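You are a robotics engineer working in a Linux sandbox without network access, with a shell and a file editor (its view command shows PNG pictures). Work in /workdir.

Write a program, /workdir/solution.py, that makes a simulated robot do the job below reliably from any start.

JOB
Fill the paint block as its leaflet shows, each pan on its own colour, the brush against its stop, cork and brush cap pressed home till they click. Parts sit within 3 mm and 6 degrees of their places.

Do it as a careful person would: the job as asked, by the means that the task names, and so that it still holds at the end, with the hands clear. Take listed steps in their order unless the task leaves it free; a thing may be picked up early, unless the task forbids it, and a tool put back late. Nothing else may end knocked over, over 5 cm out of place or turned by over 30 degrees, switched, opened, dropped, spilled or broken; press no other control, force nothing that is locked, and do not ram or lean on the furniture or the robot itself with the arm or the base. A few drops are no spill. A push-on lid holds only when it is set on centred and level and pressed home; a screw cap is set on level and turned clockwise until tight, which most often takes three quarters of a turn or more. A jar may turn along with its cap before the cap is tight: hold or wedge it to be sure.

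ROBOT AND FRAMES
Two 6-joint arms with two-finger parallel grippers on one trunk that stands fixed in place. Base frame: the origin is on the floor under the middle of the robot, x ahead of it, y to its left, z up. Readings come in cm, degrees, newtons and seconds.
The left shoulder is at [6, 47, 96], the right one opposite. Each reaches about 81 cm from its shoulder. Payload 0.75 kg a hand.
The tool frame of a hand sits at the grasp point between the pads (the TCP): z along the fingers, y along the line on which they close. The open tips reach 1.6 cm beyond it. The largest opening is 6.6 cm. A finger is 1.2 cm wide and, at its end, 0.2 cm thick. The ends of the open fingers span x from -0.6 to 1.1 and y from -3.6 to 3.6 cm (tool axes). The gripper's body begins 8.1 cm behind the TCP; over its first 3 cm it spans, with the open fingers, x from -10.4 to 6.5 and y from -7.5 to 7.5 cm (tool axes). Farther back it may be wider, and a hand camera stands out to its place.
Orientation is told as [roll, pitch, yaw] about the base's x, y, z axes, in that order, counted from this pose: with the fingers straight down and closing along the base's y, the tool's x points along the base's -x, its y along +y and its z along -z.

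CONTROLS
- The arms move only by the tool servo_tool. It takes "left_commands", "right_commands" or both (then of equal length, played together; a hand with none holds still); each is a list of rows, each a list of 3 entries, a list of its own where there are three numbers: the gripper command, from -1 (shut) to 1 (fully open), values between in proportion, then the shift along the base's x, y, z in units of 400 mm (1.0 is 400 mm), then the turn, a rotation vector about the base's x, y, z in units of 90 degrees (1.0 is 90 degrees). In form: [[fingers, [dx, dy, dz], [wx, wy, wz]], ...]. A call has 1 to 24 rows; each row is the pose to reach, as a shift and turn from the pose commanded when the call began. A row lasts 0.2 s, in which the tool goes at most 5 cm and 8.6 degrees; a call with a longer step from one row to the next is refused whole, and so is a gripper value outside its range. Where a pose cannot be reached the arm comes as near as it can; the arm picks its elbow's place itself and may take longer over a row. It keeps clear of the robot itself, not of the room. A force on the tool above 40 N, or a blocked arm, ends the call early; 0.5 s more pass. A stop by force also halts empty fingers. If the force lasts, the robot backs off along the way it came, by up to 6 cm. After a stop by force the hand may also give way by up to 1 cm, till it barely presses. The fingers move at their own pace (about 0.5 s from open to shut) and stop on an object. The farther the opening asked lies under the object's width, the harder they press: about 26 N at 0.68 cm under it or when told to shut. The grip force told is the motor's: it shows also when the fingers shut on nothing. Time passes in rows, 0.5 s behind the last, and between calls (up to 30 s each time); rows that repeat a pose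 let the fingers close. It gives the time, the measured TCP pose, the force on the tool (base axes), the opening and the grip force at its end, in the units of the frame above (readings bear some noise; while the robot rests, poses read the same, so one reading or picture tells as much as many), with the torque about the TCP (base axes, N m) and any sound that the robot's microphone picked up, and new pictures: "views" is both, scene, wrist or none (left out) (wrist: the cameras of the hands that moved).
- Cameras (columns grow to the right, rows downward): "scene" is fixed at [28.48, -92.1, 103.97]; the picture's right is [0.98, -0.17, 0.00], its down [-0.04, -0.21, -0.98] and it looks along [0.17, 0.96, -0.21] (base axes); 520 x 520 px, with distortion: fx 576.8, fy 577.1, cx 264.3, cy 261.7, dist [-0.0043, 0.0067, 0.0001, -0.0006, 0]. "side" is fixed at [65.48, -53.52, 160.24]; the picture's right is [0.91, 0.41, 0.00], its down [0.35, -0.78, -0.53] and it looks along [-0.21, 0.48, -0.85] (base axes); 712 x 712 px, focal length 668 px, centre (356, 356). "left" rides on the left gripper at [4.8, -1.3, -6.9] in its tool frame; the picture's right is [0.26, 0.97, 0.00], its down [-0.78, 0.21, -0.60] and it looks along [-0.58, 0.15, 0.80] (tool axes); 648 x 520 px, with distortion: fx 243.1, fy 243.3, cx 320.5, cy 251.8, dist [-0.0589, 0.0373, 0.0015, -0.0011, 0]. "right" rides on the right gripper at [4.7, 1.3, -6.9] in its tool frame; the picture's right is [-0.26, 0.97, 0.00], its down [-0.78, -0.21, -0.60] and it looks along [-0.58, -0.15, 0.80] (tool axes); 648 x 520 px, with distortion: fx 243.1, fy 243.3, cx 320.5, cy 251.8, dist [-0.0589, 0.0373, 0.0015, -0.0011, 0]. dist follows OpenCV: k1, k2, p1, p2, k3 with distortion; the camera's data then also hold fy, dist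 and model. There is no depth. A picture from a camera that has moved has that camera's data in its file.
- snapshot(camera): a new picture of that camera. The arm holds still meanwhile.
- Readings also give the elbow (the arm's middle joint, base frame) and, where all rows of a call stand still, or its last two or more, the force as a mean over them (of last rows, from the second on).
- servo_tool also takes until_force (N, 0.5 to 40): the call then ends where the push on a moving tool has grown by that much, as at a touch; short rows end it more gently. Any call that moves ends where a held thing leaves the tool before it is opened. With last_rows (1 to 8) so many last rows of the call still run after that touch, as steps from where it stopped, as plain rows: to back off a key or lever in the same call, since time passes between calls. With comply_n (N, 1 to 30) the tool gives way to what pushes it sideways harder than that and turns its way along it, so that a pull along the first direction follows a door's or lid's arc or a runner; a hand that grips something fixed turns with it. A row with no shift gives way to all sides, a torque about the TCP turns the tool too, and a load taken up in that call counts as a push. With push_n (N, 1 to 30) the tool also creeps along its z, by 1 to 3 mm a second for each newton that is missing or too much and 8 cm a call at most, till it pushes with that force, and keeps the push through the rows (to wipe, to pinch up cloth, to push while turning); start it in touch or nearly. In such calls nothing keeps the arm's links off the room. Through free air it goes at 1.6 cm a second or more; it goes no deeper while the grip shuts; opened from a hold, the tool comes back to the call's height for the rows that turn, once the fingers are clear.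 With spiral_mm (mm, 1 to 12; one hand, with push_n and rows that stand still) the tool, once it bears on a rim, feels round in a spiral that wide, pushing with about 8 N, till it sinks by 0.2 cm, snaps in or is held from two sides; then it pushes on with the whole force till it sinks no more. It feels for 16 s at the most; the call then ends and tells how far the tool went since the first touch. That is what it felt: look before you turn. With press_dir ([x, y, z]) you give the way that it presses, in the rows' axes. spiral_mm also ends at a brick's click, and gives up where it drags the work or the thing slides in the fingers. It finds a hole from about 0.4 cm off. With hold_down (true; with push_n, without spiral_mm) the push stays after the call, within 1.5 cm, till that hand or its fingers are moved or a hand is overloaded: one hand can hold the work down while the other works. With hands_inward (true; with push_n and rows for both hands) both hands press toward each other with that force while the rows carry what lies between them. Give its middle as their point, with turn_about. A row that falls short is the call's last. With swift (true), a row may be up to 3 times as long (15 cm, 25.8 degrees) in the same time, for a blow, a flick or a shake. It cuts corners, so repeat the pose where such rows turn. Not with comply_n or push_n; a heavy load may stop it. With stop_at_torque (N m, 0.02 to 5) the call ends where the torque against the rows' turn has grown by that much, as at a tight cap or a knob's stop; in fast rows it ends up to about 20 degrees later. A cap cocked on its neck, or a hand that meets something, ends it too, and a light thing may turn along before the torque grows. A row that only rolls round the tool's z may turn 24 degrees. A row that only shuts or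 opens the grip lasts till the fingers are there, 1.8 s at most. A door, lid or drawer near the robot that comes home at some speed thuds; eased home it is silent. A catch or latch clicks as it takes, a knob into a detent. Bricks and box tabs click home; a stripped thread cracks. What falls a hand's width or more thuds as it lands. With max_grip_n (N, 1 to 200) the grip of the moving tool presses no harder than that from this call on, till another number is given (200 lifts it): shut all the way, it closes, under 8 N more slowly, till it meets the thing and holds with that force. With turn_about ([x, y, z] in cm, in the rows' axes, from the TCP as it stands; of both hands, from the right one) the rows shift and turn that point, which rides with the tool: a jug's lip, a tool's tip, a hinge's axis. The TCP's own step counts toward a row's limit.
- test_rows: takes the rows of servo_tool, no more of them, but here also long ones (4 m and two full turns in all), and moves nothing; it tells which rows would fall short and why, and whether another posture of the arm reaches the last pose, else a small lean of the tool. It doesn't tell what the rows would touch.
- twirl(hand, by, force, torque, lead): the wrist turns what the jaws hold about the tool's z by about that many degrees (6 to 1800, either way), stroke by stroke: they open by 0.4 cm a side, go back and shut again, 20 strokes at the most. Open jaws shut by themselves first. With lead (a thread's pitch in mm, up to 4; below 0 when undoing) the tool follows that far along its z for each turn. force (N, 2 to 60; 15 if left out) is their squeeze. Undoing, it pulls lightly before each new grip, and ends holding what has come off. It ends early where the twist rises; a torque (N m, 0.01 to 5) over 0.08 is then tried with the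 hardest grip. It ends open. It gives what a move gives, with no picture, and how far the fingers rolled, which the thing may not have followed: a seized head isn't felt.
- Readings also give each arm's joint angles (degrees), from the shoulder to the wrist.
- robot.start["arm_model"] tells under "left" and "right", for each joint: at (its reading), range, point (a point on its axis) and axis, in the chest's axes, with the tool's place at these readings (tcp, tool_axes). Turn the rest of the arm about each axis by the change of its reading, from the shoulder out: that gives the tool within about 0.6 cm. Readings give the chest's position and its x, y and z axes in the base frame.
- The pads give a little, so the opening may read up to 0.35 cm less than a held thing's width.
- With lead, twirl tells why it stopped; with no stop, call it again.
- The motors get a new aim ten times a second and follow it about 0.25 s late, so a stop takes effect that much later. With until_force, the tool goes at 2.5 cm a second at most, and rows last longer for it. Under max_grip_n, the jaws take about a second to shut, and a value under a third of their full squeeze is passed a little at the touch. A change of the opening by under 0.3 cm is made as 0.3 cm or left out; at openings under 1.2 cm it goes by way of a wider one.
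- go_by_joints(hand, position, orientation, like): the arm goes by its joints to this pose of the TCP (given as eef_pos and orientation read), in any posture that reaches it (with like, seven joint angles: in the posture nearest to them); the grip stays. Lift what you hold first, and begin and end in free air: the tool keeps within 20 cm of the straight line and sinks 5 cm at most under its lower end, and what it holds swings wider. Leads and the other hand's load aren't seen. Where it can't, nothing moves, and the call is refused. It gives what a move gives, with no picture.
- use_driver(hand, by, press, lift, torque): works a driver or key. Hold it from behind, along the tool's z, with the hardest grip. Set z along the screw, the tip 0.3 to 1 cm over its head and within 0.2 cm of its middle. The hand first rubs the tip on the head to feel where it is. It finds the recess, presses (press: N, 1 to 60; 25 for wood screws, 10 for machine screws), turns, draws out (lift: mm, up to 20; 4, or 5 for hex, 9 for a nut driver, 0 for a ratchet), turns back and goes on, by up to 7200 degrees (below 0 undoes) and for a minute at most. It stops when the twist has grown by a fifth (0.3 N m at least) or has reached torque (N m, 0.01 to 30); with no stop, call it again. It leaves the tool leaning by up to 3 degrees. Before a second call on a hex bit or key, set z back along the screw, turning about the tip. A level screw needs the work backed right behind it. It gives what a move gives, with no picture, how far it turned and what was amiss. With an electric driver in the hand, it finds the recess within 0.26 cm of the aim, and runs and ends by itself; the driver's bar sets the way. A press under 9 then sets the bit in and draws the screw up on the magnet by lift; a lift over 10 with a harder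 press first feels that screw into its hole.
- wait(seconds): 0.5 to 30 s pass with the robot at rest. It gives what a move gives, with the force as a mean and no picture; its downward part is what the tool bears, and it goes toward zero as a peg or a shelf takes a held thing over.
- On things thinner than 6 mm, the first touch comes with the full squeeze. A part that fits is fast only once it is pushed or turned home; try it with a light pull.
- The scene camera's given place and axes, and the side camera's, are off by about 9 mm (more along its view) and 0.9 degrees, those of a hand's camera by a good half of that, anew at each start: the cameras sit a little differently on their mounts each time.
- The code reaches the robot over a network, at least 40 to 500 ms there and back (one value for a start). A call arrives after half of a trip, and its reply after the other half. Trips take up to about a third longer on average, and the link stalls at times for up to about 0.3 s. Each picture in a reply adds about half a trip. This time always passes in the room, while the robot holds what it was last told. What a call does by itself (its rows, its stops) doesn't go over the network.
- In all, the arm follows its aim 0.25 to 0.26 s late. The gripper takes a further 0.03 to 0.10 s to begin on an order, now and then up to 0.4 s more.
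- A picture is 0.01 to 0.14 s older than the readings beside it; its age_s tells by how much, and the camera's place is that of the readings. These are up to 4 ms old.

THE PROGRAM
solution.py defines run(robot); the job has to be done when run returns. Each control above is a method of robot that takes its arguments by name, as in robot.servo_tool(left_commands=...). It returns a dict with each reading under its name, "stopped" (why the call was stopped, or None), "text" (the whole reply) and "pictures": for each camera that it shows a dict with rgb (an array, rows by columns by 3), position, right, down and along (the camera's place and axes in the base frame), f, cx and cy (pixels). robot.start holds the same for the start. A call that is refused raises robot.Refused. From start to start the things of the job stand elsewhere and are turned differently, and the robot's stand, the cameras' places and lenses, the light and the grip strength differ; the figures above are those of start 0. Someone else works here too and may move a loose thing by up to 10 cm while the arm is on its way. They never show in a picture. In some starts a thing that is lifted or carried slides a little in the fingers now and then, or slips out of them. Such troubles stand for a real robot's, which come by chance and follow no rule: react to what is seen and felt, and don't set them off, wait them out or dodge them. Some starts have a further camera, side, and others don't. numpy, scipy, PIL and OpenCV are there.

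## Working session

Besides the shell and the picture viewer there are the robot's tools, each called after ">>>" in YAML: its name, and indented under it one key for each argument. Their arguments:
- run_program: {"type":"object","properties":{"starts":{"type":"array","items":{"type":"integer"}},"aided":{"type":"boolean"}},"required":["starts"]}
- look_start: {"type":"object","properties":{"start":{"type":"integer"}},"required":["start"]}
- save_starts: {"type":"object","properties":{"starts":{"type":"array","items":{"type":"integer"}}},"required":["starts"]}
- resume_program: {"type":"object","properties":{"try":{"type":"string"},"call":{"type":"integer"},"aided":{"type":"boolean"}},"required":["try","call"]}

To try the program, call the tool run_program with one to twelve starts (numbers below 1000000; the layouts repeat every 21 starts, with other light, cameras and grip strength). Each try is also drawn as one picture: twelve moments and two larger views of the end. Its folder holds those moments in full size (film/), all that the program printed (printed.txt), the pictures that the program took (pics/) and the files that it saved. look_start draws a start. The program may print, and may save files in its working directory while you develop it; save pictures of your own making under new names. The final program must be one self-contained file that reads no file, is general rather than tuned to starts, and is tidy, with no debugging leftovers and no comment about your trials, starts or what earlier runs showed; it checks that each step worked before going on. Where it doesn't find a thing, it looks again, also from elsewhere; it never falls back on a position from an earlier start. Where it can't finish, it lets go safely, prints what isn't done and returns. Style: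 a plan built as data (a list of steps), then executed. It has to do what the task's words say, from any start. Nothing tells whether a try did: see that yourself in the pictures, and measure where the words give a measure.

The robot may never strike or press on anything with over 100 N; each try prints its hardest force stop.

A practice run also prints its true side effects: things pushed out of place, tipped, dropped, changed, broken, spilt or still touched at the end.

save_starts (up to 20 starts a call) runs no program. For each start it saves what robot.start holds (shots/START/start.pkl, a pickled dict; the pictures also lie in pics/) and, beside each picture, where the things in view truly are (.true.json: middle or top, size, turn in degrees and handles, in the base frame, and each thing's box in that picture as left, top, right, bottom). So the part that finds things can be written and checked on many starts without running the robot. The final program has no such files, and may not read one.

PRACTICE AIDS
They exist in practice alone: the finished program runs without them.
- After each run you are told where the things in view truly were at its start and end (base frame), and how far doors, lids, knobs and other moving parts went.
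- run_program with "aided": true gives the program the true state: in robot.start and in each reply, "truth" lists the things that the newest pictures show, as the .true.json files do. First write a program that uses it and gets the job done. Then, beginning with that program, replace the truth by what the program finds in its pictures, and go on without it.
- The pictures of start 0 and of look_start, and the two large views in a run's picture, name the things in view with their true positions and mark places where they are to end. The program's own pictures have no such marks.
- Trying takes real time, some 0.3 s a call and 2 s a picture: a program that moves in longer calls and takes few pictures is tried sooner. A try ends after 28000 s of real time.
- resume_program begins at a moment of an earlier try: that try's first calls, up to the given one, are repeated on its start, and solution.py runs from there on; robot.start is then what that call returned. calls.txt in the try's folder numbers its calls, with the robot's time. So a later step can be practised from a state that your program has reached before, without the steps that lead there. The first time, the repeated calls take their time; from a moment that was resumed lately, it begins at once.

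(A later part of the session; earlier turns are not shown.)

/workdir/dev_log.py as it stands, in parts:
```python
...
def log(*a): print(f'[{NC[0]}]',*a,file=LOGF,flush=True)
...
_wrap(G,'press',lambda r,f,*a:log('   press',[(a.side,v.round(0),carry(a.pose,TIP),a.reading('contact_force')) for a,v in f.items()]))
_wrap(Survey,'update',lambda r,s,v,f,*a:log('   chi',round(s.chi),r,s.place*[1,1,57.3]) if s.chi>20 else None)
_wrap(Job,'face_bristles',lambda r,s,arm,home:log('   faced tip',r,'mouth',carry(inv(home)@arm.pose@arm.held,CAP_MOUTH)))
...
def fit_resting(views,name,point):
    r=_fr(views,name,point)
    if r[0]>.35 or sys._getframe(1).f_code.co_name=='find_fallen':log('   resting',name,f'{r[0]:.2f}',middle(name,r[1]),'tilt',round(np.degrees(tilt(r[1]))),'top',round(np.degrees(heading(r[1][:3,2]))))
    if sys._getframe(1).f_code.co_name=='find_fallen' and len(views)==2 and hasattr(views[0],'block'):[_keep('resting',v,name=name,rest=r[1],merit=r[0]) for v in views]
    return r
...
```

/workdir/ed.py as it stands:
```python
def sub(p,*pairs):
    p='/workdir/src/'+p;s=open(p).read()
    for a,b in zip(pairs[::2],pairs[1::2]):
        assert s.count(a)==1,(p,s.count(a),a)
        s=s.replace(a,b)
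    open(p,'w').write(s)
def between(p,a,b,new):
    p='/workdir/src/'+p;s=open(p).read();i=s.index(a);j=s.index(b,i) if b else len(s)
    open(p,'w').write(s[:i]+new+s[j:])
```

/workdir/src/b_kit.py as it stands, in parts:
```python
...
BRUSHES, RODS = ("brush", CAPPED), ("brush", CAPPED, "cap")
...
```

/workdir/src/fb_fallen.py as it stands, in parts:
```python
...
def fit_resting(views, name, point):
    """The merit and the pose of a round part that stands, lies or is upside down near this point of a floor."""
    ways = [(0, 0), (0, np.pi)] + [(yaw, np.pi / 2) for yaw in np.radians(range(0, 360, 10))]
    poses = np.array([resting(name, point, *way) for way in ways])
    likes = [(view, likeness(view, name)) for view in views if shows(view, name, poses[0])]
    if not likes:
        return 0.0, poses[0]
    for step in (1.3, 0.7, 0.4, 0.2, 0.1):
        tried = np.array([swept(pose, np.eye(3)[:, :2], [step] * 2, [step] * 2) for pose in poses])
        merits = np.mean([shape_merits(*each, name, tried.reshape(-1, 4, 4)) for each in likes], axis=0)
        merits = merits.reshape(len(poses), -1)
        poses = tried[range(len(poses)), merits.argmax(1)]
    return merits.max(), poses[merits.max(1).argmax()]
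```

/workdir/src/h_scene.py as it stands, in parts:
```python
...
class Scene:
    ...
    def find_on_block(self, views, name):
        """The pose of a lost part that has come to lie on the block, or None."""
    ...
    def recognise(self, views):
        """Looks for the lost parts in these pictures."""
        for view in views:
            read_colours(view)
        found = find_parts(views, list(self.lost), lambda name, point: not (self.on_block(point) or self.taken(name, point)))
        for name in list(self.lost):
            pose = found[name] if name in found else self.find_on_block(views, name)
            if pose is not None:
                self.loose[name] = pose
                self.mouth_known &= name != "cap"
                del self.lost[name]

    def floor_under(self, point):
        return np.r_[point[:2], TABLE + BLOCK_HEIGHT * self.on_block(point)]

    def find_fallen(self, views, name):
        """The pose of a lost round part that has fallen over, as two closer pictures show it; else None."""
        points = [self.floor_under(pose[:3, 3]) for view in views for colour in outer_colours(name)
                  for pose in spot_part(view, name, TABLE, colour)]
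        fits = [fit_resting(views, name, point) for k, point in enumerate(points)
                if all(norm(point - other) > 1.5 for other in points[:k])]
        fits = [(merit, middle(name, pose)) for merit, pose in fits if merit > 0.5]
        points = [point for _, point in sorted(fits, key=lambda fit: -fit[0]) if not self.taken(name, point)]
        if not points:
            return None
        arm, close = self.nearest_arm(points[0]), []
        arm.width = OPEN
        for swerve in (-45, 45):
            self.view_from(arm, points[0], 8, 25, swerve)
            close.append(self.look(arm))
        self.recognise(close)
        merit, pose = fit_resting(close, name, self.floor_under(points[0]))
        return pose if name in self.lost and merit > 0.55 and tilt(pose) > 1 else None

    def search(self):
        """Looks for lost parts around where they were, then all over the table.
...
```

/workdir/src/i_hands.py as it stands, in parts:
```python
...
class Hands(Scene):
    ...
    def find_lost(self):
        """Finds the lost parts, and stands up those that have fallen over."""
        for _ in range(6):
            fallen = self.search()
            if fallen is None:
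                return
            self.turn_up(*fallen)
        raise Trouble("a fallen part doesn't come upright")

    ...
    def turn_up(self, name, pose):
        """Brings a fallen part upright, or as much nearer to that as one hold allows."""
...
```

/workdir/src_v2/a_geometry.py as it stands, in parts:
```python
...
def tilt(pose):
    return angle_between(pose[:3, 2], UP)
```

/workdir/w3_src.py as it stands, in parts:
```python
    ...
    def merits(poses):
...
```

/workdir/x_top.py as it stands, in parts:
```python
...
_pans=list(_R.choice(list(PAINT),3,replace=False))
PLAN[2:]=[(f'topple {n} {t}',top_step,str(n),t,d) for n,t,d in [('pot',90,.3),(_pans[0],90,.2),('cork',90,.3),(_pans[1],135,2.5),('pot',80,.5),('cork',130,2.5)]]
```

```bash
cd /workdir && python - <<'E'
from ed import *
sub('fb_fallen.py','''        merits = merits.reshape(len(poses), -1)
''','''        merits = merits.reshape(len(poses), -1) + 0.06 * (poses[:, 2, 2:3] > 0.9)
''')
sub('fb_fallen.py','''    return merits.max(), poses[merits.max(1).argmax()]''','''    return merits.max(), poses[merits.max(1).argmax()]


def fallen(views, name, point):
    """The pose of a round part near this point of a floor, if it clearly doesn't stand upright; else None."""
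    merit, pose = fit_resting(views, name, point)
    return pose if merit > 0.58 and tilt(pose) > 1 else None''')
sub('h_scene.py','''            pose = found[name] if name in found else self.find_on_block(views, name)
            if pose is not None:
''','''            pose = found[name] if name in found else self.find_on_block(views, name)
            if name in found and name not in RODS and fallen(views, name, self.floor_under(pose[:3, 3])) is not None:
                continue
            if pose is not None:
''','''        merit, pose = fit_resting(close, name, self.floor_under(points[0]))
        return pose if name in self.lost and merit > 0.55 and tilt(pose) > 1 else None
''','''        return fallen(close, name, self.floor_under(points[0])) if name in self.lost else None
''')
sub('i_hands.py','''            fallen = self.search()
            if fallen is None:
                return
            self.turn_up(*fallen)
''','''            toppled = self.search()
            if toppled is None:
                return
            self.turn_up(*toppled)
''')
E
grep -h "resting" runs/027_start4*/dev.txt | awk '{print $3,$4,$(NF-2)}' | sort | uniq -c | sort -k2,2 -k3,3n | head -100; cat src/e_sight.py
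```

```text
      5 blue 0.00 0
      1 blue 0.04 90
      1 blue 0.20 90
      2 blue 0.74 90
      1 brown 0.00 90
     14 brown 0.00 0
      1 brown 0.01 90
      2 brown 0.02 90
      1 brown 0.05 90
      2 brown 0.06 90
      1 brown 0.11 90
      1 brown 0.12 90
      1 brown 0.13 90
      2 brown 0.14 0
      2 brown 0.14 90
      1 brown 0.15 90
      1 brown 0.17 180
      1 brown 0.18 90
      1 brown 0.20 90
      3 brown 0.21 90
      1 brown 0.22 90
      1 brown 0.23 0
      2 brown 0.23 90
      1 brown 0.26 90
      2 brown 0.28 90
      1 brown 0.30 90
      1 brown 0.31 90
      1 brown 0.34 90
      1 brown 0.38 0
      1 brown 0.45 90
      1 brown 0.46 0
      1 brown 0.75 90
      1 brown 0.81 90
      1 brown 0.85 90
      1 brown 0.87 90
      1 brown 0.90 180
      1 brown 0.96 180
     12 dish 0.00 0
      1 dish 0.04 90
      1 dish 0.14 90
      1 dish 0.18 180
      1 dish 0.18 90
      1 dish 0.26 90
      1 dish 0.29 90
      1 dish 0.36 90
      1 dish 0.46 90
      1 dish 0.49 90
      1 dish 0.65 90
      1 dish 0.83 90
      1 dish 0.87 180
     15 pot 0.00 0
      1 pot 0.33 90
      1 pot 0.35 90
      1 pot 0.56 90
      1 pot 0.79 180
      2 pot 0.87 90
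      2 pot 0.88 90
      1 pot 0.89 180
      1 pot 0.89 90
      1 pot 0.90 90
      5 pot 0.91 90
      6 pot 0.91 0
      2 pot 0.92 0
      1 pot 0.93 90
      3 pot 0.93 180
      5 pot 0.93 0
      1 pot 0.94 90
      2 pot 0.94 0
      1 pot 0.95 180
      4 pot 0.95 0
      1 pot 0.96 90
      2 pot 0.96 180
      7 pot 0.96 0
      2 pot 0.97 180
      2 pot 0.97 90
      5 pot 0.97 0
      2 pot 0.98 90
      3 pot 0.98 0
      3 pot 0.98 180
      2 pot 0.99 0
      2 pot 0.99 90
      1 yellow -0.02 90
      3 yellow 0.00 0
      1 yellow 0.08 90
      1 yellow 0.16 90
      1 yellow 0.17 90
      1 yellow 0.67 90
      1 yellow 0.68 90
# ---------------------------------------------------------------- seeing with the hands' cameras

# How far an arm's errors usually go; the waist makes up for part of the forearm's roll.
ERROR_SPREAD = np.diag(np.r_[np.radians([0.45, 0.4, 0.4, 3.5, 1.6, 1.8]), [0.12] * 3, np.radians([0.3, 0.3, 0.5]),
                             [0.4, 0.4, 0.2], np.radians([0.4, 0.4, 0.1])])
ERROR_SPREAD[0, 3] = -0.3 * ERROR_SPREAD[3, 3]
UNLIKELY = 150                                          # a squared miss, in usual amounts


def find_mount(arm, view):
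    """Fits the place of the hand's camera to the fingers' outline."""
    expected, table = inv(arm.drawn_mount), finger_outline(arm.reading("grip_width"))
    start = best_of(view, swept(expected, np.eye(3), [1.5, 1.5, 2.2], [0.12, 0.12, 0.25]), table)
    fit = Fit(view, lambda eye: table, expected, spread_of(np.eye(3), [0.5, 0.5, 0.7], [0.3] * 3),
              [5, 3, 2, 2], start)
    return inv(fit.pose), fit.share


def settle(view):
    """Sets a hand's picture at its true pose, as far as that is known by now."""
    view.tool = view.arm.pose_at(view.joints)
    view.pose = view.tool @ view.arm.mount


def hand_view(arm):
    """The picture that came with the arm's last reply, set at its true pose, with the fingers masked."""
    view = View(arm.reply["pictures"][arm.side])
    joints = arm.chain.solve(view.pose @ inv(arm.drawn_mount), arm.joints)
    view.arm, view.joints = arm, arm.joints if joints is None else joints
    settle(view)
    for corners in finger_corners(arm.reading("grip_width")):
        back, near, far, edge = view.project(carry(inv(arm.mount), corners))
        polygon = np.array([near + unit(back - near) * 900, near, far, far + unit(edge - far) * 900])
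        cv2.fillPoly(view.hidden, [np.rint(polygon).astype(np.int32)], 1)
    view.hidden = cv2.dilate(view.hidden, np.ones((7, 7), np.uint8))
    return view


class Survey:
    """A Kalman filter over both arms' errors and the block's place (x, y, yaw)."""

    def __init__(self, arms, place):
        self.arms, self.place = arms, np.array(place, float)
        self.covariance = block_diag(*[ERROR_SPREAD @ ERROR_SPREAD.T] * len(arms), np.diag([3, 3, 0.2]) ** 2)

    @property
    def block(self):
        return block_at(self.place)

    def loosen(self, cm):
        """The block may have been shifted by about this much."""
        self.covariance[-3:, -3:] += np.diag([cm, cm, cm / 8]) ** 2

    def update(self, view, fit, shift=0.0):
        """Takes in a fit of the block, unless it is too far from what was expected; tells which."""
        self.loosen(shift)
        arm = view.arm
        first = 18 * self.arms.index(arm)
        used = np.r_[first:first + 18, -3:0]
        prior = np.concatenate([a.errors for a in self.arms] + [self.place])
        noise = fit.covariance + np.diag([0.01] * 3 + [0.001] * 3) ** 2

        def miss(state):
            camera = arm.pose_at(view.joints, state[first:first + 18]) @ arm.mount
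            return gap(fit.pose, inv(camera) @ block_at(state[-3:]))

        state = prior
        for _ in range(3):
            now, slopes = miss(state), np.zeros((6, len(state)))
            slopes[:, used] = np.array([(miss(state + 1e-4 * e) - now) / 1e-4 for e in np.eye(len(state))[used]]).T
            surprise = -now - slopes @ (prior - state)
            weight = inv(slopes @ self.covariance @ slopes.T + noise)
            gain = self.covariance @ slopes.T @ weight
            state = prior + gain @ surprise
        self.chi = surprise @ weight @ surprise
        if surprise @ weight @ surprise > UNLIKELY:
            return False
        self.covariance = self.covariance - gain @ slopes @ self.covariance
        for each, errors in zip(self.arms, state[:-3].reshape(-1, 18)):
            each.errors = errors
        self.place = state[-3:]
        settle(view)
        return True


def block_at(place):
    return flat(place[0], place[1], TABLE + BLOCK_HEIGHT, place[2])
```

```bash
cd /workdir && python - <<'E'
from ed import *
sub('e_sight.py','''        self.chi = surprise @ weight @ surprise
''','')
s=open('dev_log.py').read()
s=s.replace("log('   chi',round(s.chi),r,s.place*[1,1,57.3]) if s.chi>20 else None","log('   update refused',s.place*[1,1,57.3]) if not r else None")
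s=s.replace("if r[0]>.35 or sys._getframe(1).f_code.co_name=='find_fallen':log('   resting',name","if r[0]>.35 or sys._getframe(1).f_code.co_name=='fallen':log('   resting',sys._getframe(2).f_code.co_name,len(views),name")
s=s.replace("if sys._getframe(1).f_code.co_name=='find_fallen' and len(views)==2 and hasattr(views[0],'block')","if sys._getframe(2).f_code.co_name=='find_fallen' and len(views)==2 and hasattr(views[0],'block')")
open('dev_log.py','w').write(s)
s=open('x_top.py').read()
s=s.replace("[('pot',90,.3),(_pans[0],90,.2),('cork',90,.3),(_pans[1],135,2.5),('pot',80,.5),('cork',130,2.5)]","[('pot',90,.3),(_pans[0],90,.2),('cork',90,.3),(_pans[1],95,2.0),('pot',80,1.5),('dish',90,.3)]")
open('x_top.py','w').write(s)
E
python build.py dev_log.py x_top.py && python -c "import ast;ast.parse(open('solution.py').read())"
```

```text
(no output)
```

>>> run_program:
  starts: [40,41,42,43,46,47]

```text
start 40: the program ran to its end; ended at 609 s after 179 calls; force stops 0; side effects: none; picture: runs/028_start40/film.png
truly, at the start (base frame, cm): paint block middle [51.0, -1.6, 75.3], turned -98.0 degrees; yellow paint pan middle [59.6, 24.1, 74.8], turned -2.0 degrees; orange paint pan middle [49.3, 20.4, 74.8], turned 118.0 degrees; red paint pan middle [42.1, 13.9, 74.8], turned 10.0 degrees; pink paint pan middle [57.9, 14.4, 74.8], turned -93.0 degrees; purple paint pan middle [43.2, 19.8, 74.8], turned 132.0 degrees; blue paint pan middle [54.9, 21.2, 74.8], turned -89.0 degrees; green paint pan middle [51.6, 14.2, 74.8], turned 7.0 degrees; brown paint pan middle [40.0, 27.0, 74.8], turned -21.0 degrees; black paint pan middle [58.8, 30.3, 74.8], turned -40.0 degrees; teal water pot middle [50.0, -39.1, 76.1], turned -60.0 degrees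; white mixing dish middle [55.7, -18.4, 74.9], turned 152.0 degrees; pocket brush middle [41.0, -22.5, 75.2], turned 10.0 degrees; cork stopper middle [61.2, -34.0, 75.1], turned 155.0 degrees; brass brush cap middle [53.0, -27.1, 74.6], turned -53.0 degrees; brush rest middle [40.8, -21.0, 74.6], turned -80.0 degrees
truly, at the end (base frame, cm): paint block middle [44.9, -0.5, 75.3], turned -97.0 degrees; yellow paint pan middle [59.6, 24.1, 74.8], turned -2.0 degrees; orange paint pan middle [49.3, 20.4, 74.8], turned 118.0 degrees; red paint pan middle [42.1, 13.9, 74.8], turned 10.0 degrees; pink paint pan middle [57.9, 14.4, 74.8], turned -93.0 degrees; purple paint pan middle [43.2, 19.8, 74.8], turned 132.0 degrees; blue paint pan middle [51.9, 30.7, 74.8], turned -34.0 degrees; green paint pan middle [52.7, 15.4, 74.8], turned 151.0 degrees; brown paint pan middle [40.0, 27.0, 74.8], turned -21.0 degrees; black paint pan middle [58.8, 30.3, 74.8], turned -40.0 degrees; teal water pot middle [41.3, -48.8, 76.1], turned 136.0 degrees; white mixing dish middle [60.0, -21.1, 74.9], turned -123.0 degrees; pocket brush middle [41.0, -22.5, 75.2], turned 10.0 degrees; cork stopper middle [44.8, -33.0, 75.1], turned -107.0 degrees; brass brush cap middle [53.0, -27.1, 74.6], turned -53.0 degrees; iris leaf quill middle [28.2, 49.3, 75.2], turned 0.0 degrees
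draw the block near: the block has moved
(toppled pot 90 )
(toppled blue 90 )
(toppled cork 90 )
(toppled green 95 )
(toppled pot 80 )
(toppled dish 90 )
the paint block is filled

start 41: the program ran to its end; ended at 683 s after 219 calls; force stops 0; side effects: none; picture: runs/028_start41/film.png
truly, at the start (base frame, cm): paint block middle [56.2, -7.0, 75.3], turned -90.0 degrees; yellow paint pan middle [45.0, 9.4, 74.8], turned -75.0 degrees; orange paint pan middle [57.6, 20.0, 74.8], turned -93.0 degrees; red paint pan middle [37.6, -7.1, 74.8], turned -178.0 degrees; pink paint pan middle [62.2, 9.8, 74.8], turned -109.0 degrees; purple paint pan middle [44.5, 20.5, 74.8], turned 137.0 degrees; blue paint pan middle [63.8, 17.8, 74.8], turned -129.0 degrees; green paint pan middle [56.0, 9.0, 74.8], turned 164.0 degrees; brown paint pan middle [42.2, 3.3, 74.8], turned -102.0 degrees; black paint pan middle [47.5, 14.9, 74.8], turned -118.0 degrees; teal water pot middle [66.1, -38.3, 76.1], turned -123.0 degrees; white mixing dish middle [60.7, -27.6, 74.9], turned 40.0 degrees; pocket brush middle [40.2, -21.0, 75.2], turned -11.0 degrees; cork stopper middle [40.6, -33.6, 75.1], turned 60.0 degrees; brass brush cap middle [50.4, -38.0, 74.6], turned -146.0 degrees; brush rest middle [40.6, -19.5, 74.6], turned -101.0 degrees
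truly, at the end (base frame, cm): paint block middle [45.3, 1.4, 75.3], turned -90.0 degrees; yellow paint pan middle [40.9, 16.2, 74.8], turned -73.0 degrees; orange paint pan middle [57.6, 20.0, 74.8], turned -93.0 degrees; red paint pan middle [46.4, -21.3, 74.8], turned 154.0 degrees; pink paint pan middle [45.1, 27.7, 74.8], turned 106.0 degrees; purple paint pan middle [47.9, 25.8, 74.8], turned -99.0 degrees; blue paint pan middle [63.8, 17.8, 74.8], turned -129.0 degrees; green paint pan middle [52.3, 21.3, 74.8], turned 172.0 degrees; brown paint pan middle [53.0, 16.1, 74.8], turned -85.0 degrees; black paint pan middle [47.5, 14.9, 74.8], turned -118.0 degrees; teal water pot middle [40.1, -47.4, 76.1], turned -13.0 degrees; white mixing dish middle [60.3, -18.0, 74.9], turned 149.0 degrees; pocket brush middle [40.2, -21.0, 75.2], turned -11.0 degrees; cork stopper middle [40.0, -41.0, 75.1], turned 37.0 degrees; brass brush cap middle [50.4, -38.0, 74.6], turned -146.0 degrees; iris leaf quill middle [28.2, 44.3, 75.2], turned 0.0 degrees
(toppled pot 90 )
(toppled purple 90 )
(toppled cork 90 )
(toppled pink 95 )
(toppled pot 80 )
(toppled dish 90 )
the paint block is filled

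start 42: the program ran to its end; ended at 750 s after 236 calls; force stops 0; side effects: none; picture: runs/028_start42/film.png
truly, at the start (base frame, cm): paint block middle [55.0, -7.1, 75.3], turned -98.0 degrees; yellow paint pan middle [53.0, 24.3, 74.8], turned 145.0 degrees; orange paint pan middle [52.5, 17.6, 74.8], turned -84.0 degrees; red paint pan middle [39.5, -6.5, 74.8], turned 55.0 degrees; pink paint pan middle [62.1, 12.1, 74.8], turned -113.0 degrees; purple paint pan middle [40.6, 25.5, 74.8], turned -78.0 degrees; blue paint pan middle [60.5, 17.3, 74.8], turned 82.0 degrees; green paint pan middle [55.3, 8.4, 74.8], turned -90.0 degrees; brown paint pan middle [40.7, 12.9, 74.8], turned -21.0 degrees; black paint pan middle [42.4, 19.0, 74.8], turned -140.0 degrees; teal water pot middle [50.3, -43.4, 76.1], turned 66.0 degrees; white mixing dish middle [58.3, -32.1, 74.9], turned 167.0 degrees; pocket brush middle [40.9, -18.4, 75.2], turned -4.0 degrees; cork stopper middle [39.7, -30.3, 75.1], turned -80.0 degrees; brass brush cap middle [52.0, -22.1, 74.6], turned -27.0 degrees; brush rest middle [41.1, -16.9, 74.6], turned -94.0 degrees
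truly, at the end (base frame, cm): paint block middle [45.7, 1.8, 75.3], turned -100.0 degrees; yellow paint pan middle [53.0, 24.3, 74.8], turned 145.0 degrees; orange paint pan middle [52.5, 17.6, 74.8], turned -84.0 degrees; red paint pan middle [46.0, -22.9, 74.8], turned 16.0 degrees; pink paint pan middle [62.1, 12.1, 74.8], turned -113.0 degrees; purple paint pan middle [40.6, 25.5, 74.8], turned -78.0 degrees; blue paint pan middle [38.6, 21.3, 74.8], turned 82.0 degrees; green paint pan middle [58.5, 24.3, 74.8], turned -47.0 degrees; brown paint pan middle [47.9, 20.4, 74.8], turned -9.0 degrees; black paint pan middle [50.3, 12.7, 74.8], turned -11.0 degrees; teal water pot middle [40.6, -45.9, 76.1], turned 33.0 degrees; white mixing dish middle [49.9, -49.6, 74.9], turned 136.0 degrees; pocket brush middle [40.9, -18.4, 75.2], turned -4.0 degrees; cork stopper middle [44.5, -39.9, 75.1], turned 168.0 degrees; brass brush cap middle [52.0, -22.1, 74.6], turned -27.0 degrees; iris leaf quill middle [28.2, 44.3, 75.2], turned 0.0 degrees
draw the block near: the block has moved
(toppled pot 90 )
(toppled blue 90 )
(toppled cork 90 )
(toppled black 95 )
(toppled pot 80 )
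(toppled dish 90 )
the paint block is filled

start 43: the program ran to its end; ended at 624 s after 209 calls; force stops 0; side effects: none; picture: runs/028_start43/film.png
truly, at the start (base frame, cm): paint block middle [56.9, 0.4, 75.3], turned -91.0 degrees; yellow paint pan middle [55.4, 24.9, 74.8], turned 116.0 degrees; orange paint pan middle [58.1, 34.0, 74.8], turned -97.0 degrees; red paint pan middle [49.6, 23.9, 74.8], turned 52.0 degrees; pink paint pan middle [60.8, 17.4, 74.8], turned -88.0 degrees; purple paint pan middle [41.8, 34.5, 74.8], turned 74.0 degrees; blue paint pan middle [67.2, 28.4, 74.8], turned -102.0 degrees; green paint pan middle [39.3, 9.0, 74.8], turned -91.0 degrees; brown paint pan middle [43.4, 15.4, 74.8], turned 12.0 degrees; black paint pan middle [46.9, 32.5, 74.8], turned -91.0 degrees; teal water pot middle [63.7, -16.7, 76.1], turned 148.0 degrees; white mixing dish middle [68.2, -27.1, 74.9], turned -29.0 degrees; pocket brush middle [42.3, -16.7, 75.2], turned -14.0 degrees; cork stopper middle [43.3, -28.5, 75.1], turned 99.0 degrees; brass brush cap middle [51.5, -15.1, 74.6], turned 65.0 degrees; raw ink stick middle [44.7, -49.5, 74.6], turned -95.0 degrees
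truly, at the end (base frame, cm): paint block middle [45.5, 2.3, 75.3], turned -90.0 degrees; yellow paint pan middle [55.4, 24.9, 74.8], turned 116.0 degrees; orange paint pan middle [58.1, 34.0, 74.8], turned -97.0 degrees; red paint pan middle [51.7, 36.1, 74.8], turned 134.0 degrees; pink paint pan middle [60.8, 17.4, 74.8], turned -88.0 degrees; purple paint pan middle [41.8, 34.5, 74.8], turned 74.0 degrees; blue paint pan middle [67.2, 28.4, 74.8], turned -102.0 degrees; green paint pan middle [40.0, 19.7, 74.8], turned -80.0 degrees; brown paint pan middle [43.4, 15.4, 74.8], turned 12.0 degrees; black paint pan middle [57.9, 19.6, 74.8], turned 65.0 degrees; teal water pot middle [40.2, -42.8, 76.1], turned 40.0 degrees; white mixing dish middle [40.5, -57.4, 74.9], turned 70.0 degrees; pocket brush middle [42.3, -16.7, 75.2], turned -14.0 degrees; cork stopper middle [39.3, -28.8, 75.1], turned 99.0 degrees; brass brush cap middle [51.5, -15.1, 74.6], turned 65.0 degrees; iris leaf quill middle [28.2, 54.3, 75.2], turned 0.0 degrees
(toppled pot 90 )
(toppled red 90 )
(toppled cork 90 )
(toppled black 95 )
(toppled pot 80 )
(toppled dish 90 )
the paint block is filled

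start 46: the program ran to its end; ended at 610 s after 184 calls; force stops 0; side effects: none; picture: runs/028_start46/film.png
truly, at the start (base frame, cm): paint block middle [58.5, 3.7, 75.3], turned -87.0 degrees; yellow paint pan middle [63.5, 23.6, 74.8], turned 157.0 degrees; orange paint pan middle [62.1, 31.2, 74.8], turned -144.0 degrees; red paint pan middle [43.9, 15.6, 74.8], turned -120.0 degrees; pink paint pan middle [63.4, 18.0, 74.8], turned -171.0 degrees; purple paint pan middle [46.9, 21.5, 74.8], turned -95.0 degrees; blue paint pan middle [57.8, 24.5, 74.8], turned -110.0 degrees; green paint pan middle [52.1, 20.0, 74.8], turned -77.0 degrees; brown paint pan middle [44.7, 34.6, 74.8], turned -112.0 degrees; black paint pan middle [44.9, 26.9, 74.8], turned -88.0 degrees; teal water pot middle [59.5, -13.2, 76.1], turned -162.0 degrees; white mixing dish middle [43.0, 0.8, 74.9], turned 124.0 degrees; pocket brush middle [49.3, -14.7, 75.2], turned 25.0 degrees; cork stopper middle [63.8, -23.6, 75.1], turned -171.0 degrees; brass brush cap middle [40.6, -27.3, 74.6], turned 156.0 degrees; brush rest middle [48.7, -13.3, 74.6], turned -65.0 degrees
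truly, at the end (base frame, cm): paint block middle [45.7, 4.8, 75.3], turned -86.0 degrees; yellow paint pan middle [63.5, 23.6, 74.8], turned 157.0 degrees; orange paint pan middle [62.1, 31.2, 74.8], turned -144.0 degrees; red paint pan middle [42.1, 18.7, 74.8], turned -119.0 degrees; pink paint pan middle [63.4, 18.0, 74.8], turned -171.0 degrees; purple paint pan middle [40.0, 32.2, 74.8], turned -142.0 degrees; blue paint pan middle [57.8, 24.5, 74.8], turned -110.0 degrees; green paint pan middle [52.1, 20.0, 74.8], turned -77.0 degrees; brown paint pan middle [36.4, 21.8, 74.8], turned -121.0 degrees; black paint pan middle [44.9, 26.9, 74.8], turned -88.0 degrees; teal water pot middle [39.8, -46.3, 76.1], turned -179.0 degrees; white mixing dish middle [47.9, -21.2, 74.9], turned 109.0 degrees; pocket brush middle [49.3, -14.7, 75.2], turned 25.0 degrees; cork stopper middle [40.6, -56.9, 75.1], turned 148.0 degrees; brass brush cap middle [40.6, -27.3, 74.6], turned 156.0 degrees; iris leaf quill middle [28.2, 54.3, 75.2], turned 0.0 degrees
(toppled pot 90 )
(toppled purple 90 )
(toppled cork 90 )
(toppled brown 95 )
(toppled pot 80 )
(toppled dish 90 )
the paint block is filled

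start 47: the program ran to its end; ended at 578 s after 186 calls; force stops 0; side effects: none; picture: runs/028_start47/film.png
truly, at the start (base frame, cm): paint block middle [59.5, -2.5, 75.3], turned -89.0 degrees; yellow paint pan middle [59.3, 22.0, 74.8], turned -91.0 degrees; orange paint pan middle [72.4, 27.2, 74.8], turned -58.0 degrees; red paint pan middle [41.8, -1.6, 74.8], turned -8.0 degrees; pink paint pan middle [61.0, 13.3, 74.8], turned -91.0 degrees; purple paint pan middle [40.5, 23.2, 74.8], turned 104.0 degrees; blue paint pan middle [53.2, 19.7, 74.8], turned -150.0 degrees; green paint pan middle [53.6, 11.5, 74.8], turned -94.0 degrees; brown paint pan middle [43.1, 8.4, 74.8], turned -127.0 degrees; black paint pan middle [49.1, 29.0, 74.8], turned 35.0 degrees; teal water pot middle [41.5, -9.5, 76.1], turned -144.0 degrees; white mixing dish middle [54.6, -39.8, 74.9], turned -52.0 degrees; pocket brush middle [56.4, -27.8, 75.2], turned -2.0 degrees; cork stopper middle [71.5, -29.3, 75.1], turned -162.0 degrees; brass brush cap middle [44.5, -32.2, 74.6], turned -47.0 degrees; brush rest middle [56.6, -26.4, 74.6], turned -92.0 degrees
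truly, at the end (base frame, cm): paint block middle [45.5, -2.2, 75.3], turned -90.0 degrees; yellow paint pan middle [59.3, 22.0, 74.8], turned -91.0 degrees; orange paint pan middle [72.4, 27.2, 74.8], turned -58.0 degrees; red paint pan middle [47.2, -17.0, 74.8], turned -24.0 degrees; pink paint pan middle [50.9, 21.7, 74.8], turned 91.0 degrees; purple paint pan middle [43.3, 31.5, 74.8], turned 104.0 degrees; blue paint pan middle [53.3, 19.7, 74.8], turned -151.0 degrees; green paint pan middle [53.6, 11.5, 74.8], turned -94.0 degrees; brown paint pan middle [43.2, 13.0, 74.8], turned -123.0 degrees; black paint pan middle [49.1, 29.0, 74.8], turned 35.0 degrees; teal water pot middle [40.5, -46.4, 76.1], turned 52.0 degrees; white mixing dish middle [46.9, -27.7, 74.9], turned 77.0 degrees; pocket brush middle [56.4, -27.8, 75.2], turned -2.0 degrees; cork stopper middle [41.2, -41.4, 75.1], turned 142.0 degrees; brass brush cap middle [44.7, -32.1, 74.7], turned 44.0 degrees; flax quill middle [32.2, 49.3, 75.2], turned 180.0 degrees
(toppled pot 90 )
(toppled purple 90 )
(toppled cork 90 )
(toppled pink 95 )
(toppled pot 80 )
(toppled dish 90 )
the paint block is filled
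```

```bash
cd /workdir && for i in 40 41 42 43 46 47; do echo "== $i"; grep -E "TOPPLED|turn_up|turned|UPRIGHT|TROUBLE|resting (find_fallen|recognise)" runs/028_start$i/dev.txt | cut -c1-110 | grep -v -E "resting recognise .* tilt 0 " ; done | head -220
```

```text
== 40
[20] TROUBLE the block has moved ['act', 'draw_block_near', 'set_aside', '_pick', 'pick', 'look']
[42] TOPPLED pot 90 [ 47.25 -28.75  76.3 ] top -90
[48]    resting find_fallen 2 pot 0.86 [ 46.8  -29.17  76.  ] tilt 90 top -90
[48] turn_up pot
[58]    turned pot [ 40.5  -47.    76.47] tilt 12 top -60
[60] UPRIGHT? pot [ 40.17 -46.4   73.84]
[71] TOPPLED blue 90 [54.5 19.  75.6] top 120
[75]    resting find_fallen 2 blue 0.74 [54.2  18.95 75.4 ] tilt 90 top 120
[75] turn_up blue
[86]    turned blue [52.   30.75 75.07] tilt 12 top 101
[88] UPRIGHT? blue [52.19 30.71 73.94]
[99] TOPPLED cork 90 [ 47.25 -28.75  76.3 ] top -120
[102]    resting recognise 2 cork 0.82 [ 46.52 -28.51  76.  ] tilt 90 top -110
[105]    resting recognise 2 cork 0.78 [ 46.49 -28.46  76.  ] tilt 90 top -120
[105]    resting find_fallen 2 cork 0.78 [ 46.55 -28.54  76.  ] tilt 90 top -120
[105] turn_up cork
[118]    turned cork [ 43.75 -33.25  75.84] tilt 25 top 170
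[121] UPRIGHT? cork [ 44.62 -33.02  73.85]
[132] TOPPLED green 95 [48.75 15.25 77.46] top 180
[135] UPRIGHT? green [52.78 15.36 73.97]
[145] TOPPLED pot 80 [ 47.   -16.25  77.83] top -90
[151]    resting find_fallen 2 pot 0.87 [ 45.75 -17.38  76.  ] tilt 90 top -90
[151] turn_up pot
[163]    turned pot [ 40.5  -47.    76.75] tilt 25 top 120
[166] UPRIGHT? pot [ 41.11 -48.85  73.87]
[175] TOPPLED dish 90 [ 56.75 -22.5   76.7 ] top 180
[178] UPRIGHT? dish [ 59.95 -21.22  74.02]
== 41
[72] TOPPLED pot 90 [ 51.  -13.   76.3] top -150
[81]    resting find_fallen 2 pot 0.90 [ 50.15 -13.7   76.  ] tilt 90 top -150
[81] turn_up pot
[92]    turned pot [ 40.75 -47.    76.47] tilt 12 top 120
[95] UPRIGHT? pot [ 41.01 -47.48  73.84]
[107] TOPPLED purple 90 [41.25 21.75 75.6 ] top -90
[113]    resting find_fallen 2 purple 0.83 [40.8  21.77 75.4 ] tilt 90 top -90
[113] turn_up purple
[124]    turned purple [48.   26.   75.07] tilt 12 top 63
[126] UPRIGHT? purple [47.78 26.18 73.93]
[138] TOPPLED cork 90 [ 55.25 -15.5   76.3 ] top -90
[140]    resting recognise 2 cork 0.78 [ 54.99 -15.62  76.  ] tilt 90 top -90
[142]    resting recognise 2 cork 0.82 [ 54.98 -15.63  76.  ] tilt 90 top -90
[142]    resting find_fallen 2 cork 0.82 [ 54.95 -15.59  76.  ] tilt 90 top -100
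[142] turn_up cork
[152]    turned cork [ 40.75 -40.75  75.49] tilt 12 top -50
[154] UPRIGHT? cork [ 40.25 -40.69  73.98]
[167] TOPPLED pink 95 [42.5  25.75 77.46] top -150
[170] UPRIGHT? pink [45.18 28.01 73.92]
[182] TOPPLED pot 80 [ 53.5  -13.    77.83] top 180
[191]    resting find_fallen 2 pot 0.93 [ 52.3  -13.23  76.  ] tilt 90 top 180
[191] turn_up pot
[203]    turned pot [ 40.75 -47.5   76.47] tilt 12 top -61
[205] UPRIGHT? pot [ 40.46 -47.18  73.84]
[216] TOPPLED dish 90 [ 58.  -20.5  76.7] top -120
[218] UPRIGHT? dish [ 60.48 -17.67  74.08]
== 42
[29] TROUBLE the block has moved ['act', 'draw_block_near', 'set_aside', '_pick', 'pick', 'look']
[67] TOPPLED pot 90 [ 58.5 -20.   76.3] top -90
[71]    resting find_fallen 2 pot 0.89 [ 59.4  -20.35  76.  ] tilt 90 top -90
[71] turn_up pot
[81]    turned pot [ 41.25 -47.    76.47] tilt 12 top -60
[83] UPRIGHT? pot [ 41.06 -46.3   73.85]
[95] TOPPLED blue 90 [49.   14.75 75.6 ] top 120
[100]    resting find_fallen 2 blue 0.62 [49.25 14.78 75.4 ] tilt 90 top 120
[100] turn_up blue
[111]    turned blue [39.5  21.   75.07] tilt 12 top 22
[114] UPRIGHT? blue [39.71 20.79 73.97]
[126] TOPPLED cork 90 [ 58.   -18.75  76.3 ] top -90
[128]    resting recognise 2 cork 0.78 [ 58.05 -18.87  76.  ] tilt 90 top -90
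[130]    resting recognise 2 cork 0.82 [ 58.04 -18.84  76.  ] tilt 90 top -100
[130]    resting find_fallen 2 cork 0.83 [ 58.   -18.88  76.  ] tilt 90 top -100
[130] turn_up cork
[140]    turned cork [ 45.   -41.    75.49] tilt 12 top -111
[142] UPRIGHT? cork [ 44.88 -40.49  73.93]
[154] TOPPLED black 95 [49.5  14.5  77.46] top 120
[157] UPRIGHT? black [51.32 12.06 73.98]
[169] TOPPLED pot 80 [ 58.75 -20.25  77.83] top 150
[173]    resting find_fallen 2 pot 0.89 [ 57.45 -19.6   76.  ] tilt 90 top 150
[173] turn_up pot
[185]    turned pot [ 41.25 -47.    76.47] tilt 12 top -60
[187] UPRIGHT? pot [ 40.97 -46.52  73.84]
[197] TOPPLED dish 90 [ 59.75 -24.5   76.7 ] top -120
[205]    resting find_fallen 2 dish 0.89 [ 59.65 -24.48  76.4 ] tilt 90 top 60
[205] turn_up dish
[216]    turned dish [ 50.  -50.5  76.4] tilt 90 top 175
[221]    resting find_fallen 2 dish 0.77 [ 50.05 -50.35  76.4 ] tilt 90 top 170
[221] turn_up dish
[233]    turned dish [ 50.   -50.5   75.38] tilt 12 top 25
[235] UPRIGHT? dish [ 50.23 -50.23  73.78]
== 43
[47] TOPPLED pot 90 [ 58.   -21.25  76.3 ] top -120
[51]    resting find_fallen 2 pot 0.86 [ 57.   -21.79  76.  ] tilt 90 top -120
[51] turn_up pot
[61]    turned pot [ 40.75 -43.5   76.47] tilt 12 top -54
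[63] UPRIGHT? pot [ 40.49 -43.1   73.82]
[75] TOPPLED red 90 [55.75 19.25 75.6 ] top 180
[79]    resting find_fallen 2 red 0.71 [55.6  18.59 75.4 ] tilt 90 top 180
[79] turn_up red
[91]    turned red [51.5  35.75 75.07] tilt 12 top 16
[94] UPRIGHT? red [51.82 36.13 74.05]
[106] TOPPLED cork 90 [ 55.5  -24.75  76.3 ] top 150
[112] UPRIGHT? cork [ 39.63 -28.65  73.95]
[124] TOPPLED black 95 [54.   19.75 77.46] top 180
[127] UPRIGHT? black [58.09 19.65 74.07]
[139] TOPPLED pot 80 [ 58.5  -21.25  77.83] top -120
[144]    resting find_fallen 2 pot 0.85 [ 57.95 -22.52  76.  ] tilt 90 top -120
[144] turn_up pot
[154]    turned pot [ 40.75 -43.5   76.47] tilt 12 top -54
[156] UPRIGHT? pot [ 40.62 -42.75  73.8 ]
[168] TOPPLED dish 90 [ 56.75 -18.    76.7 ] top -120
[176]    resting find_fallen 2 dish 0.88 [ 56.6  -18.05  76.4 ] tilt 90 top 60
[176] turn_up dish
[189]    turned dish [ 49.   -37.25  76.4 ] tilt 90 top -167
[194]    resting find_fallen 2 dish 0.77 [ 48.9  -36.45  76.4 ] tilt 90 top 20
[194] turn_up dish
[205]    turned dish [ 41.   -57.5   75.38] tilt 12 top 103
[208] UPRIGHT? dish [ 40.93 -57.46  73.92]
== 46
[58] TOPPLED pot 90 [ 57.5  -21.75  76.3 ] top 180
[63]    resting find_fallen 2 pot 0.83 [ 56.9  -20.64  76.  ] tilt 90 top 180
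[63] turn_up pot
[75]    turned pot [ 40.75 -43.75  76.47] tilt 12 top -55
[77] UPRIGHT? pot [ 40.65 -43.28  73.8 ]
[88] TOPPLED purple 90 [57.  17.  75.6] top 120
[90]    resting recognise 2 purple 0.89 [57.41 17.21 75.4 ] tilt 90 top 120
[92]    resting find_fallen 2 purple 0.87 [57.5  17.22 75.4 ] tilt 90 top 120
[92] turn_up purple
[103]    turned purple [40.   32.   75.07] tilt 12 top 6
[106] UPRIGHT? purple [40.32 31.89 73.95]
[117] TOPPLED cork 90 [ 40.75 -21.75  76.3 ] top -60
[120]    resting recognise 2 cork 0.69 [ 41.54 -21.25  76.  ] tilt 90 top -60
[123]    resting recognise 2 cork 0.80 [ 41.55 -21.23  76.  ] tilt 90 top -60
[123]    resting find_fallen 2 cork 0.80 [ 41.45 -21.29  76.  ] tilt 90 top -60
[123] turn_up cork
[134]    turned cork [ 40.75 -57.25  75.49] tilt 12 top -46
[137] UPRIGHT? cork [ 40.6  -57.04  73.92]
[149] TOPPLED brown 95 [40.25 23.5  77.46] top 30
[152] UPRIGHT? brown [36.76 21.51 73.93]
[162] TOPPLED pot 80 [ 57.   -17.75  77.83] top -120
[169] UPRIGHT? pot [ 39.88 -46.51  73.87]
[180] TOPPLED dish 90 [ 44.5  -20.75  76.7 ] top 180
[183] UPRIGHT? dish [ 48.07 -21.48  74.01]
== 47
[65] TOPPLED pot 90 [ 45.75 -23.25  76.3 ] top -60
[70]    resting find_fallen 2 pot 0.83 [ 46.15 -24.04  76.  ] tilt 90 top -60
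[70] turn_up pot
[80]    turned pot [ 40.25 -47.    76.47] tilt 12 top -60
[82] UPRIGHT? pot [ 40.13 -46.45  73.73]
[94] TOPPLED purple 90 [39.5 17.  75.6] top -150
[96] UPRIGHT? purple [43.02 31.24 73.94]
[108] TOPPLED cork 90 [ 42.25 -21.    76.3 ] top -90
[111]    resting recognise 2 cork 0.78 [ 42.95 -20.97  76.  ] tilt 90 top -80
[114]    resting find_fallen 2 cork 0.81 [ 43.   -20.91  76.  ] tilt 90 top -100
[114] turn_up cork
[125]    turned cork [ 40.25 -39.75  75.49] tilt 12 top -18
[128] UPRIGHT? cork [ 40.16 -39.92  73.79]
[140] TOPPLED pink 95 [47.5  21.   77.46] top 180
[143] UPRIGHT? pink [50.52 21.41 73.98]
[154] TOPPLED pot 80 [ 49.75 -22.75  77.83] top -120
[160]    resting find_fallen 2 pot 0.82 [ 49.45 -23.69  76.  ] tilt 90 top -120
[160] turn_up pot
[170]    turned pot [ 40.25 -47.    76.47] tilt 12 top -60
[172] UPRIGHT? pot [ 40.21 -46.53  73.7 ]
[183] TOPPLED dish 90 [ 45.25 -24.    76.7 ] top 120
[185] UPRIGHT? dish [ 46.64 -27.89  73.97]
```

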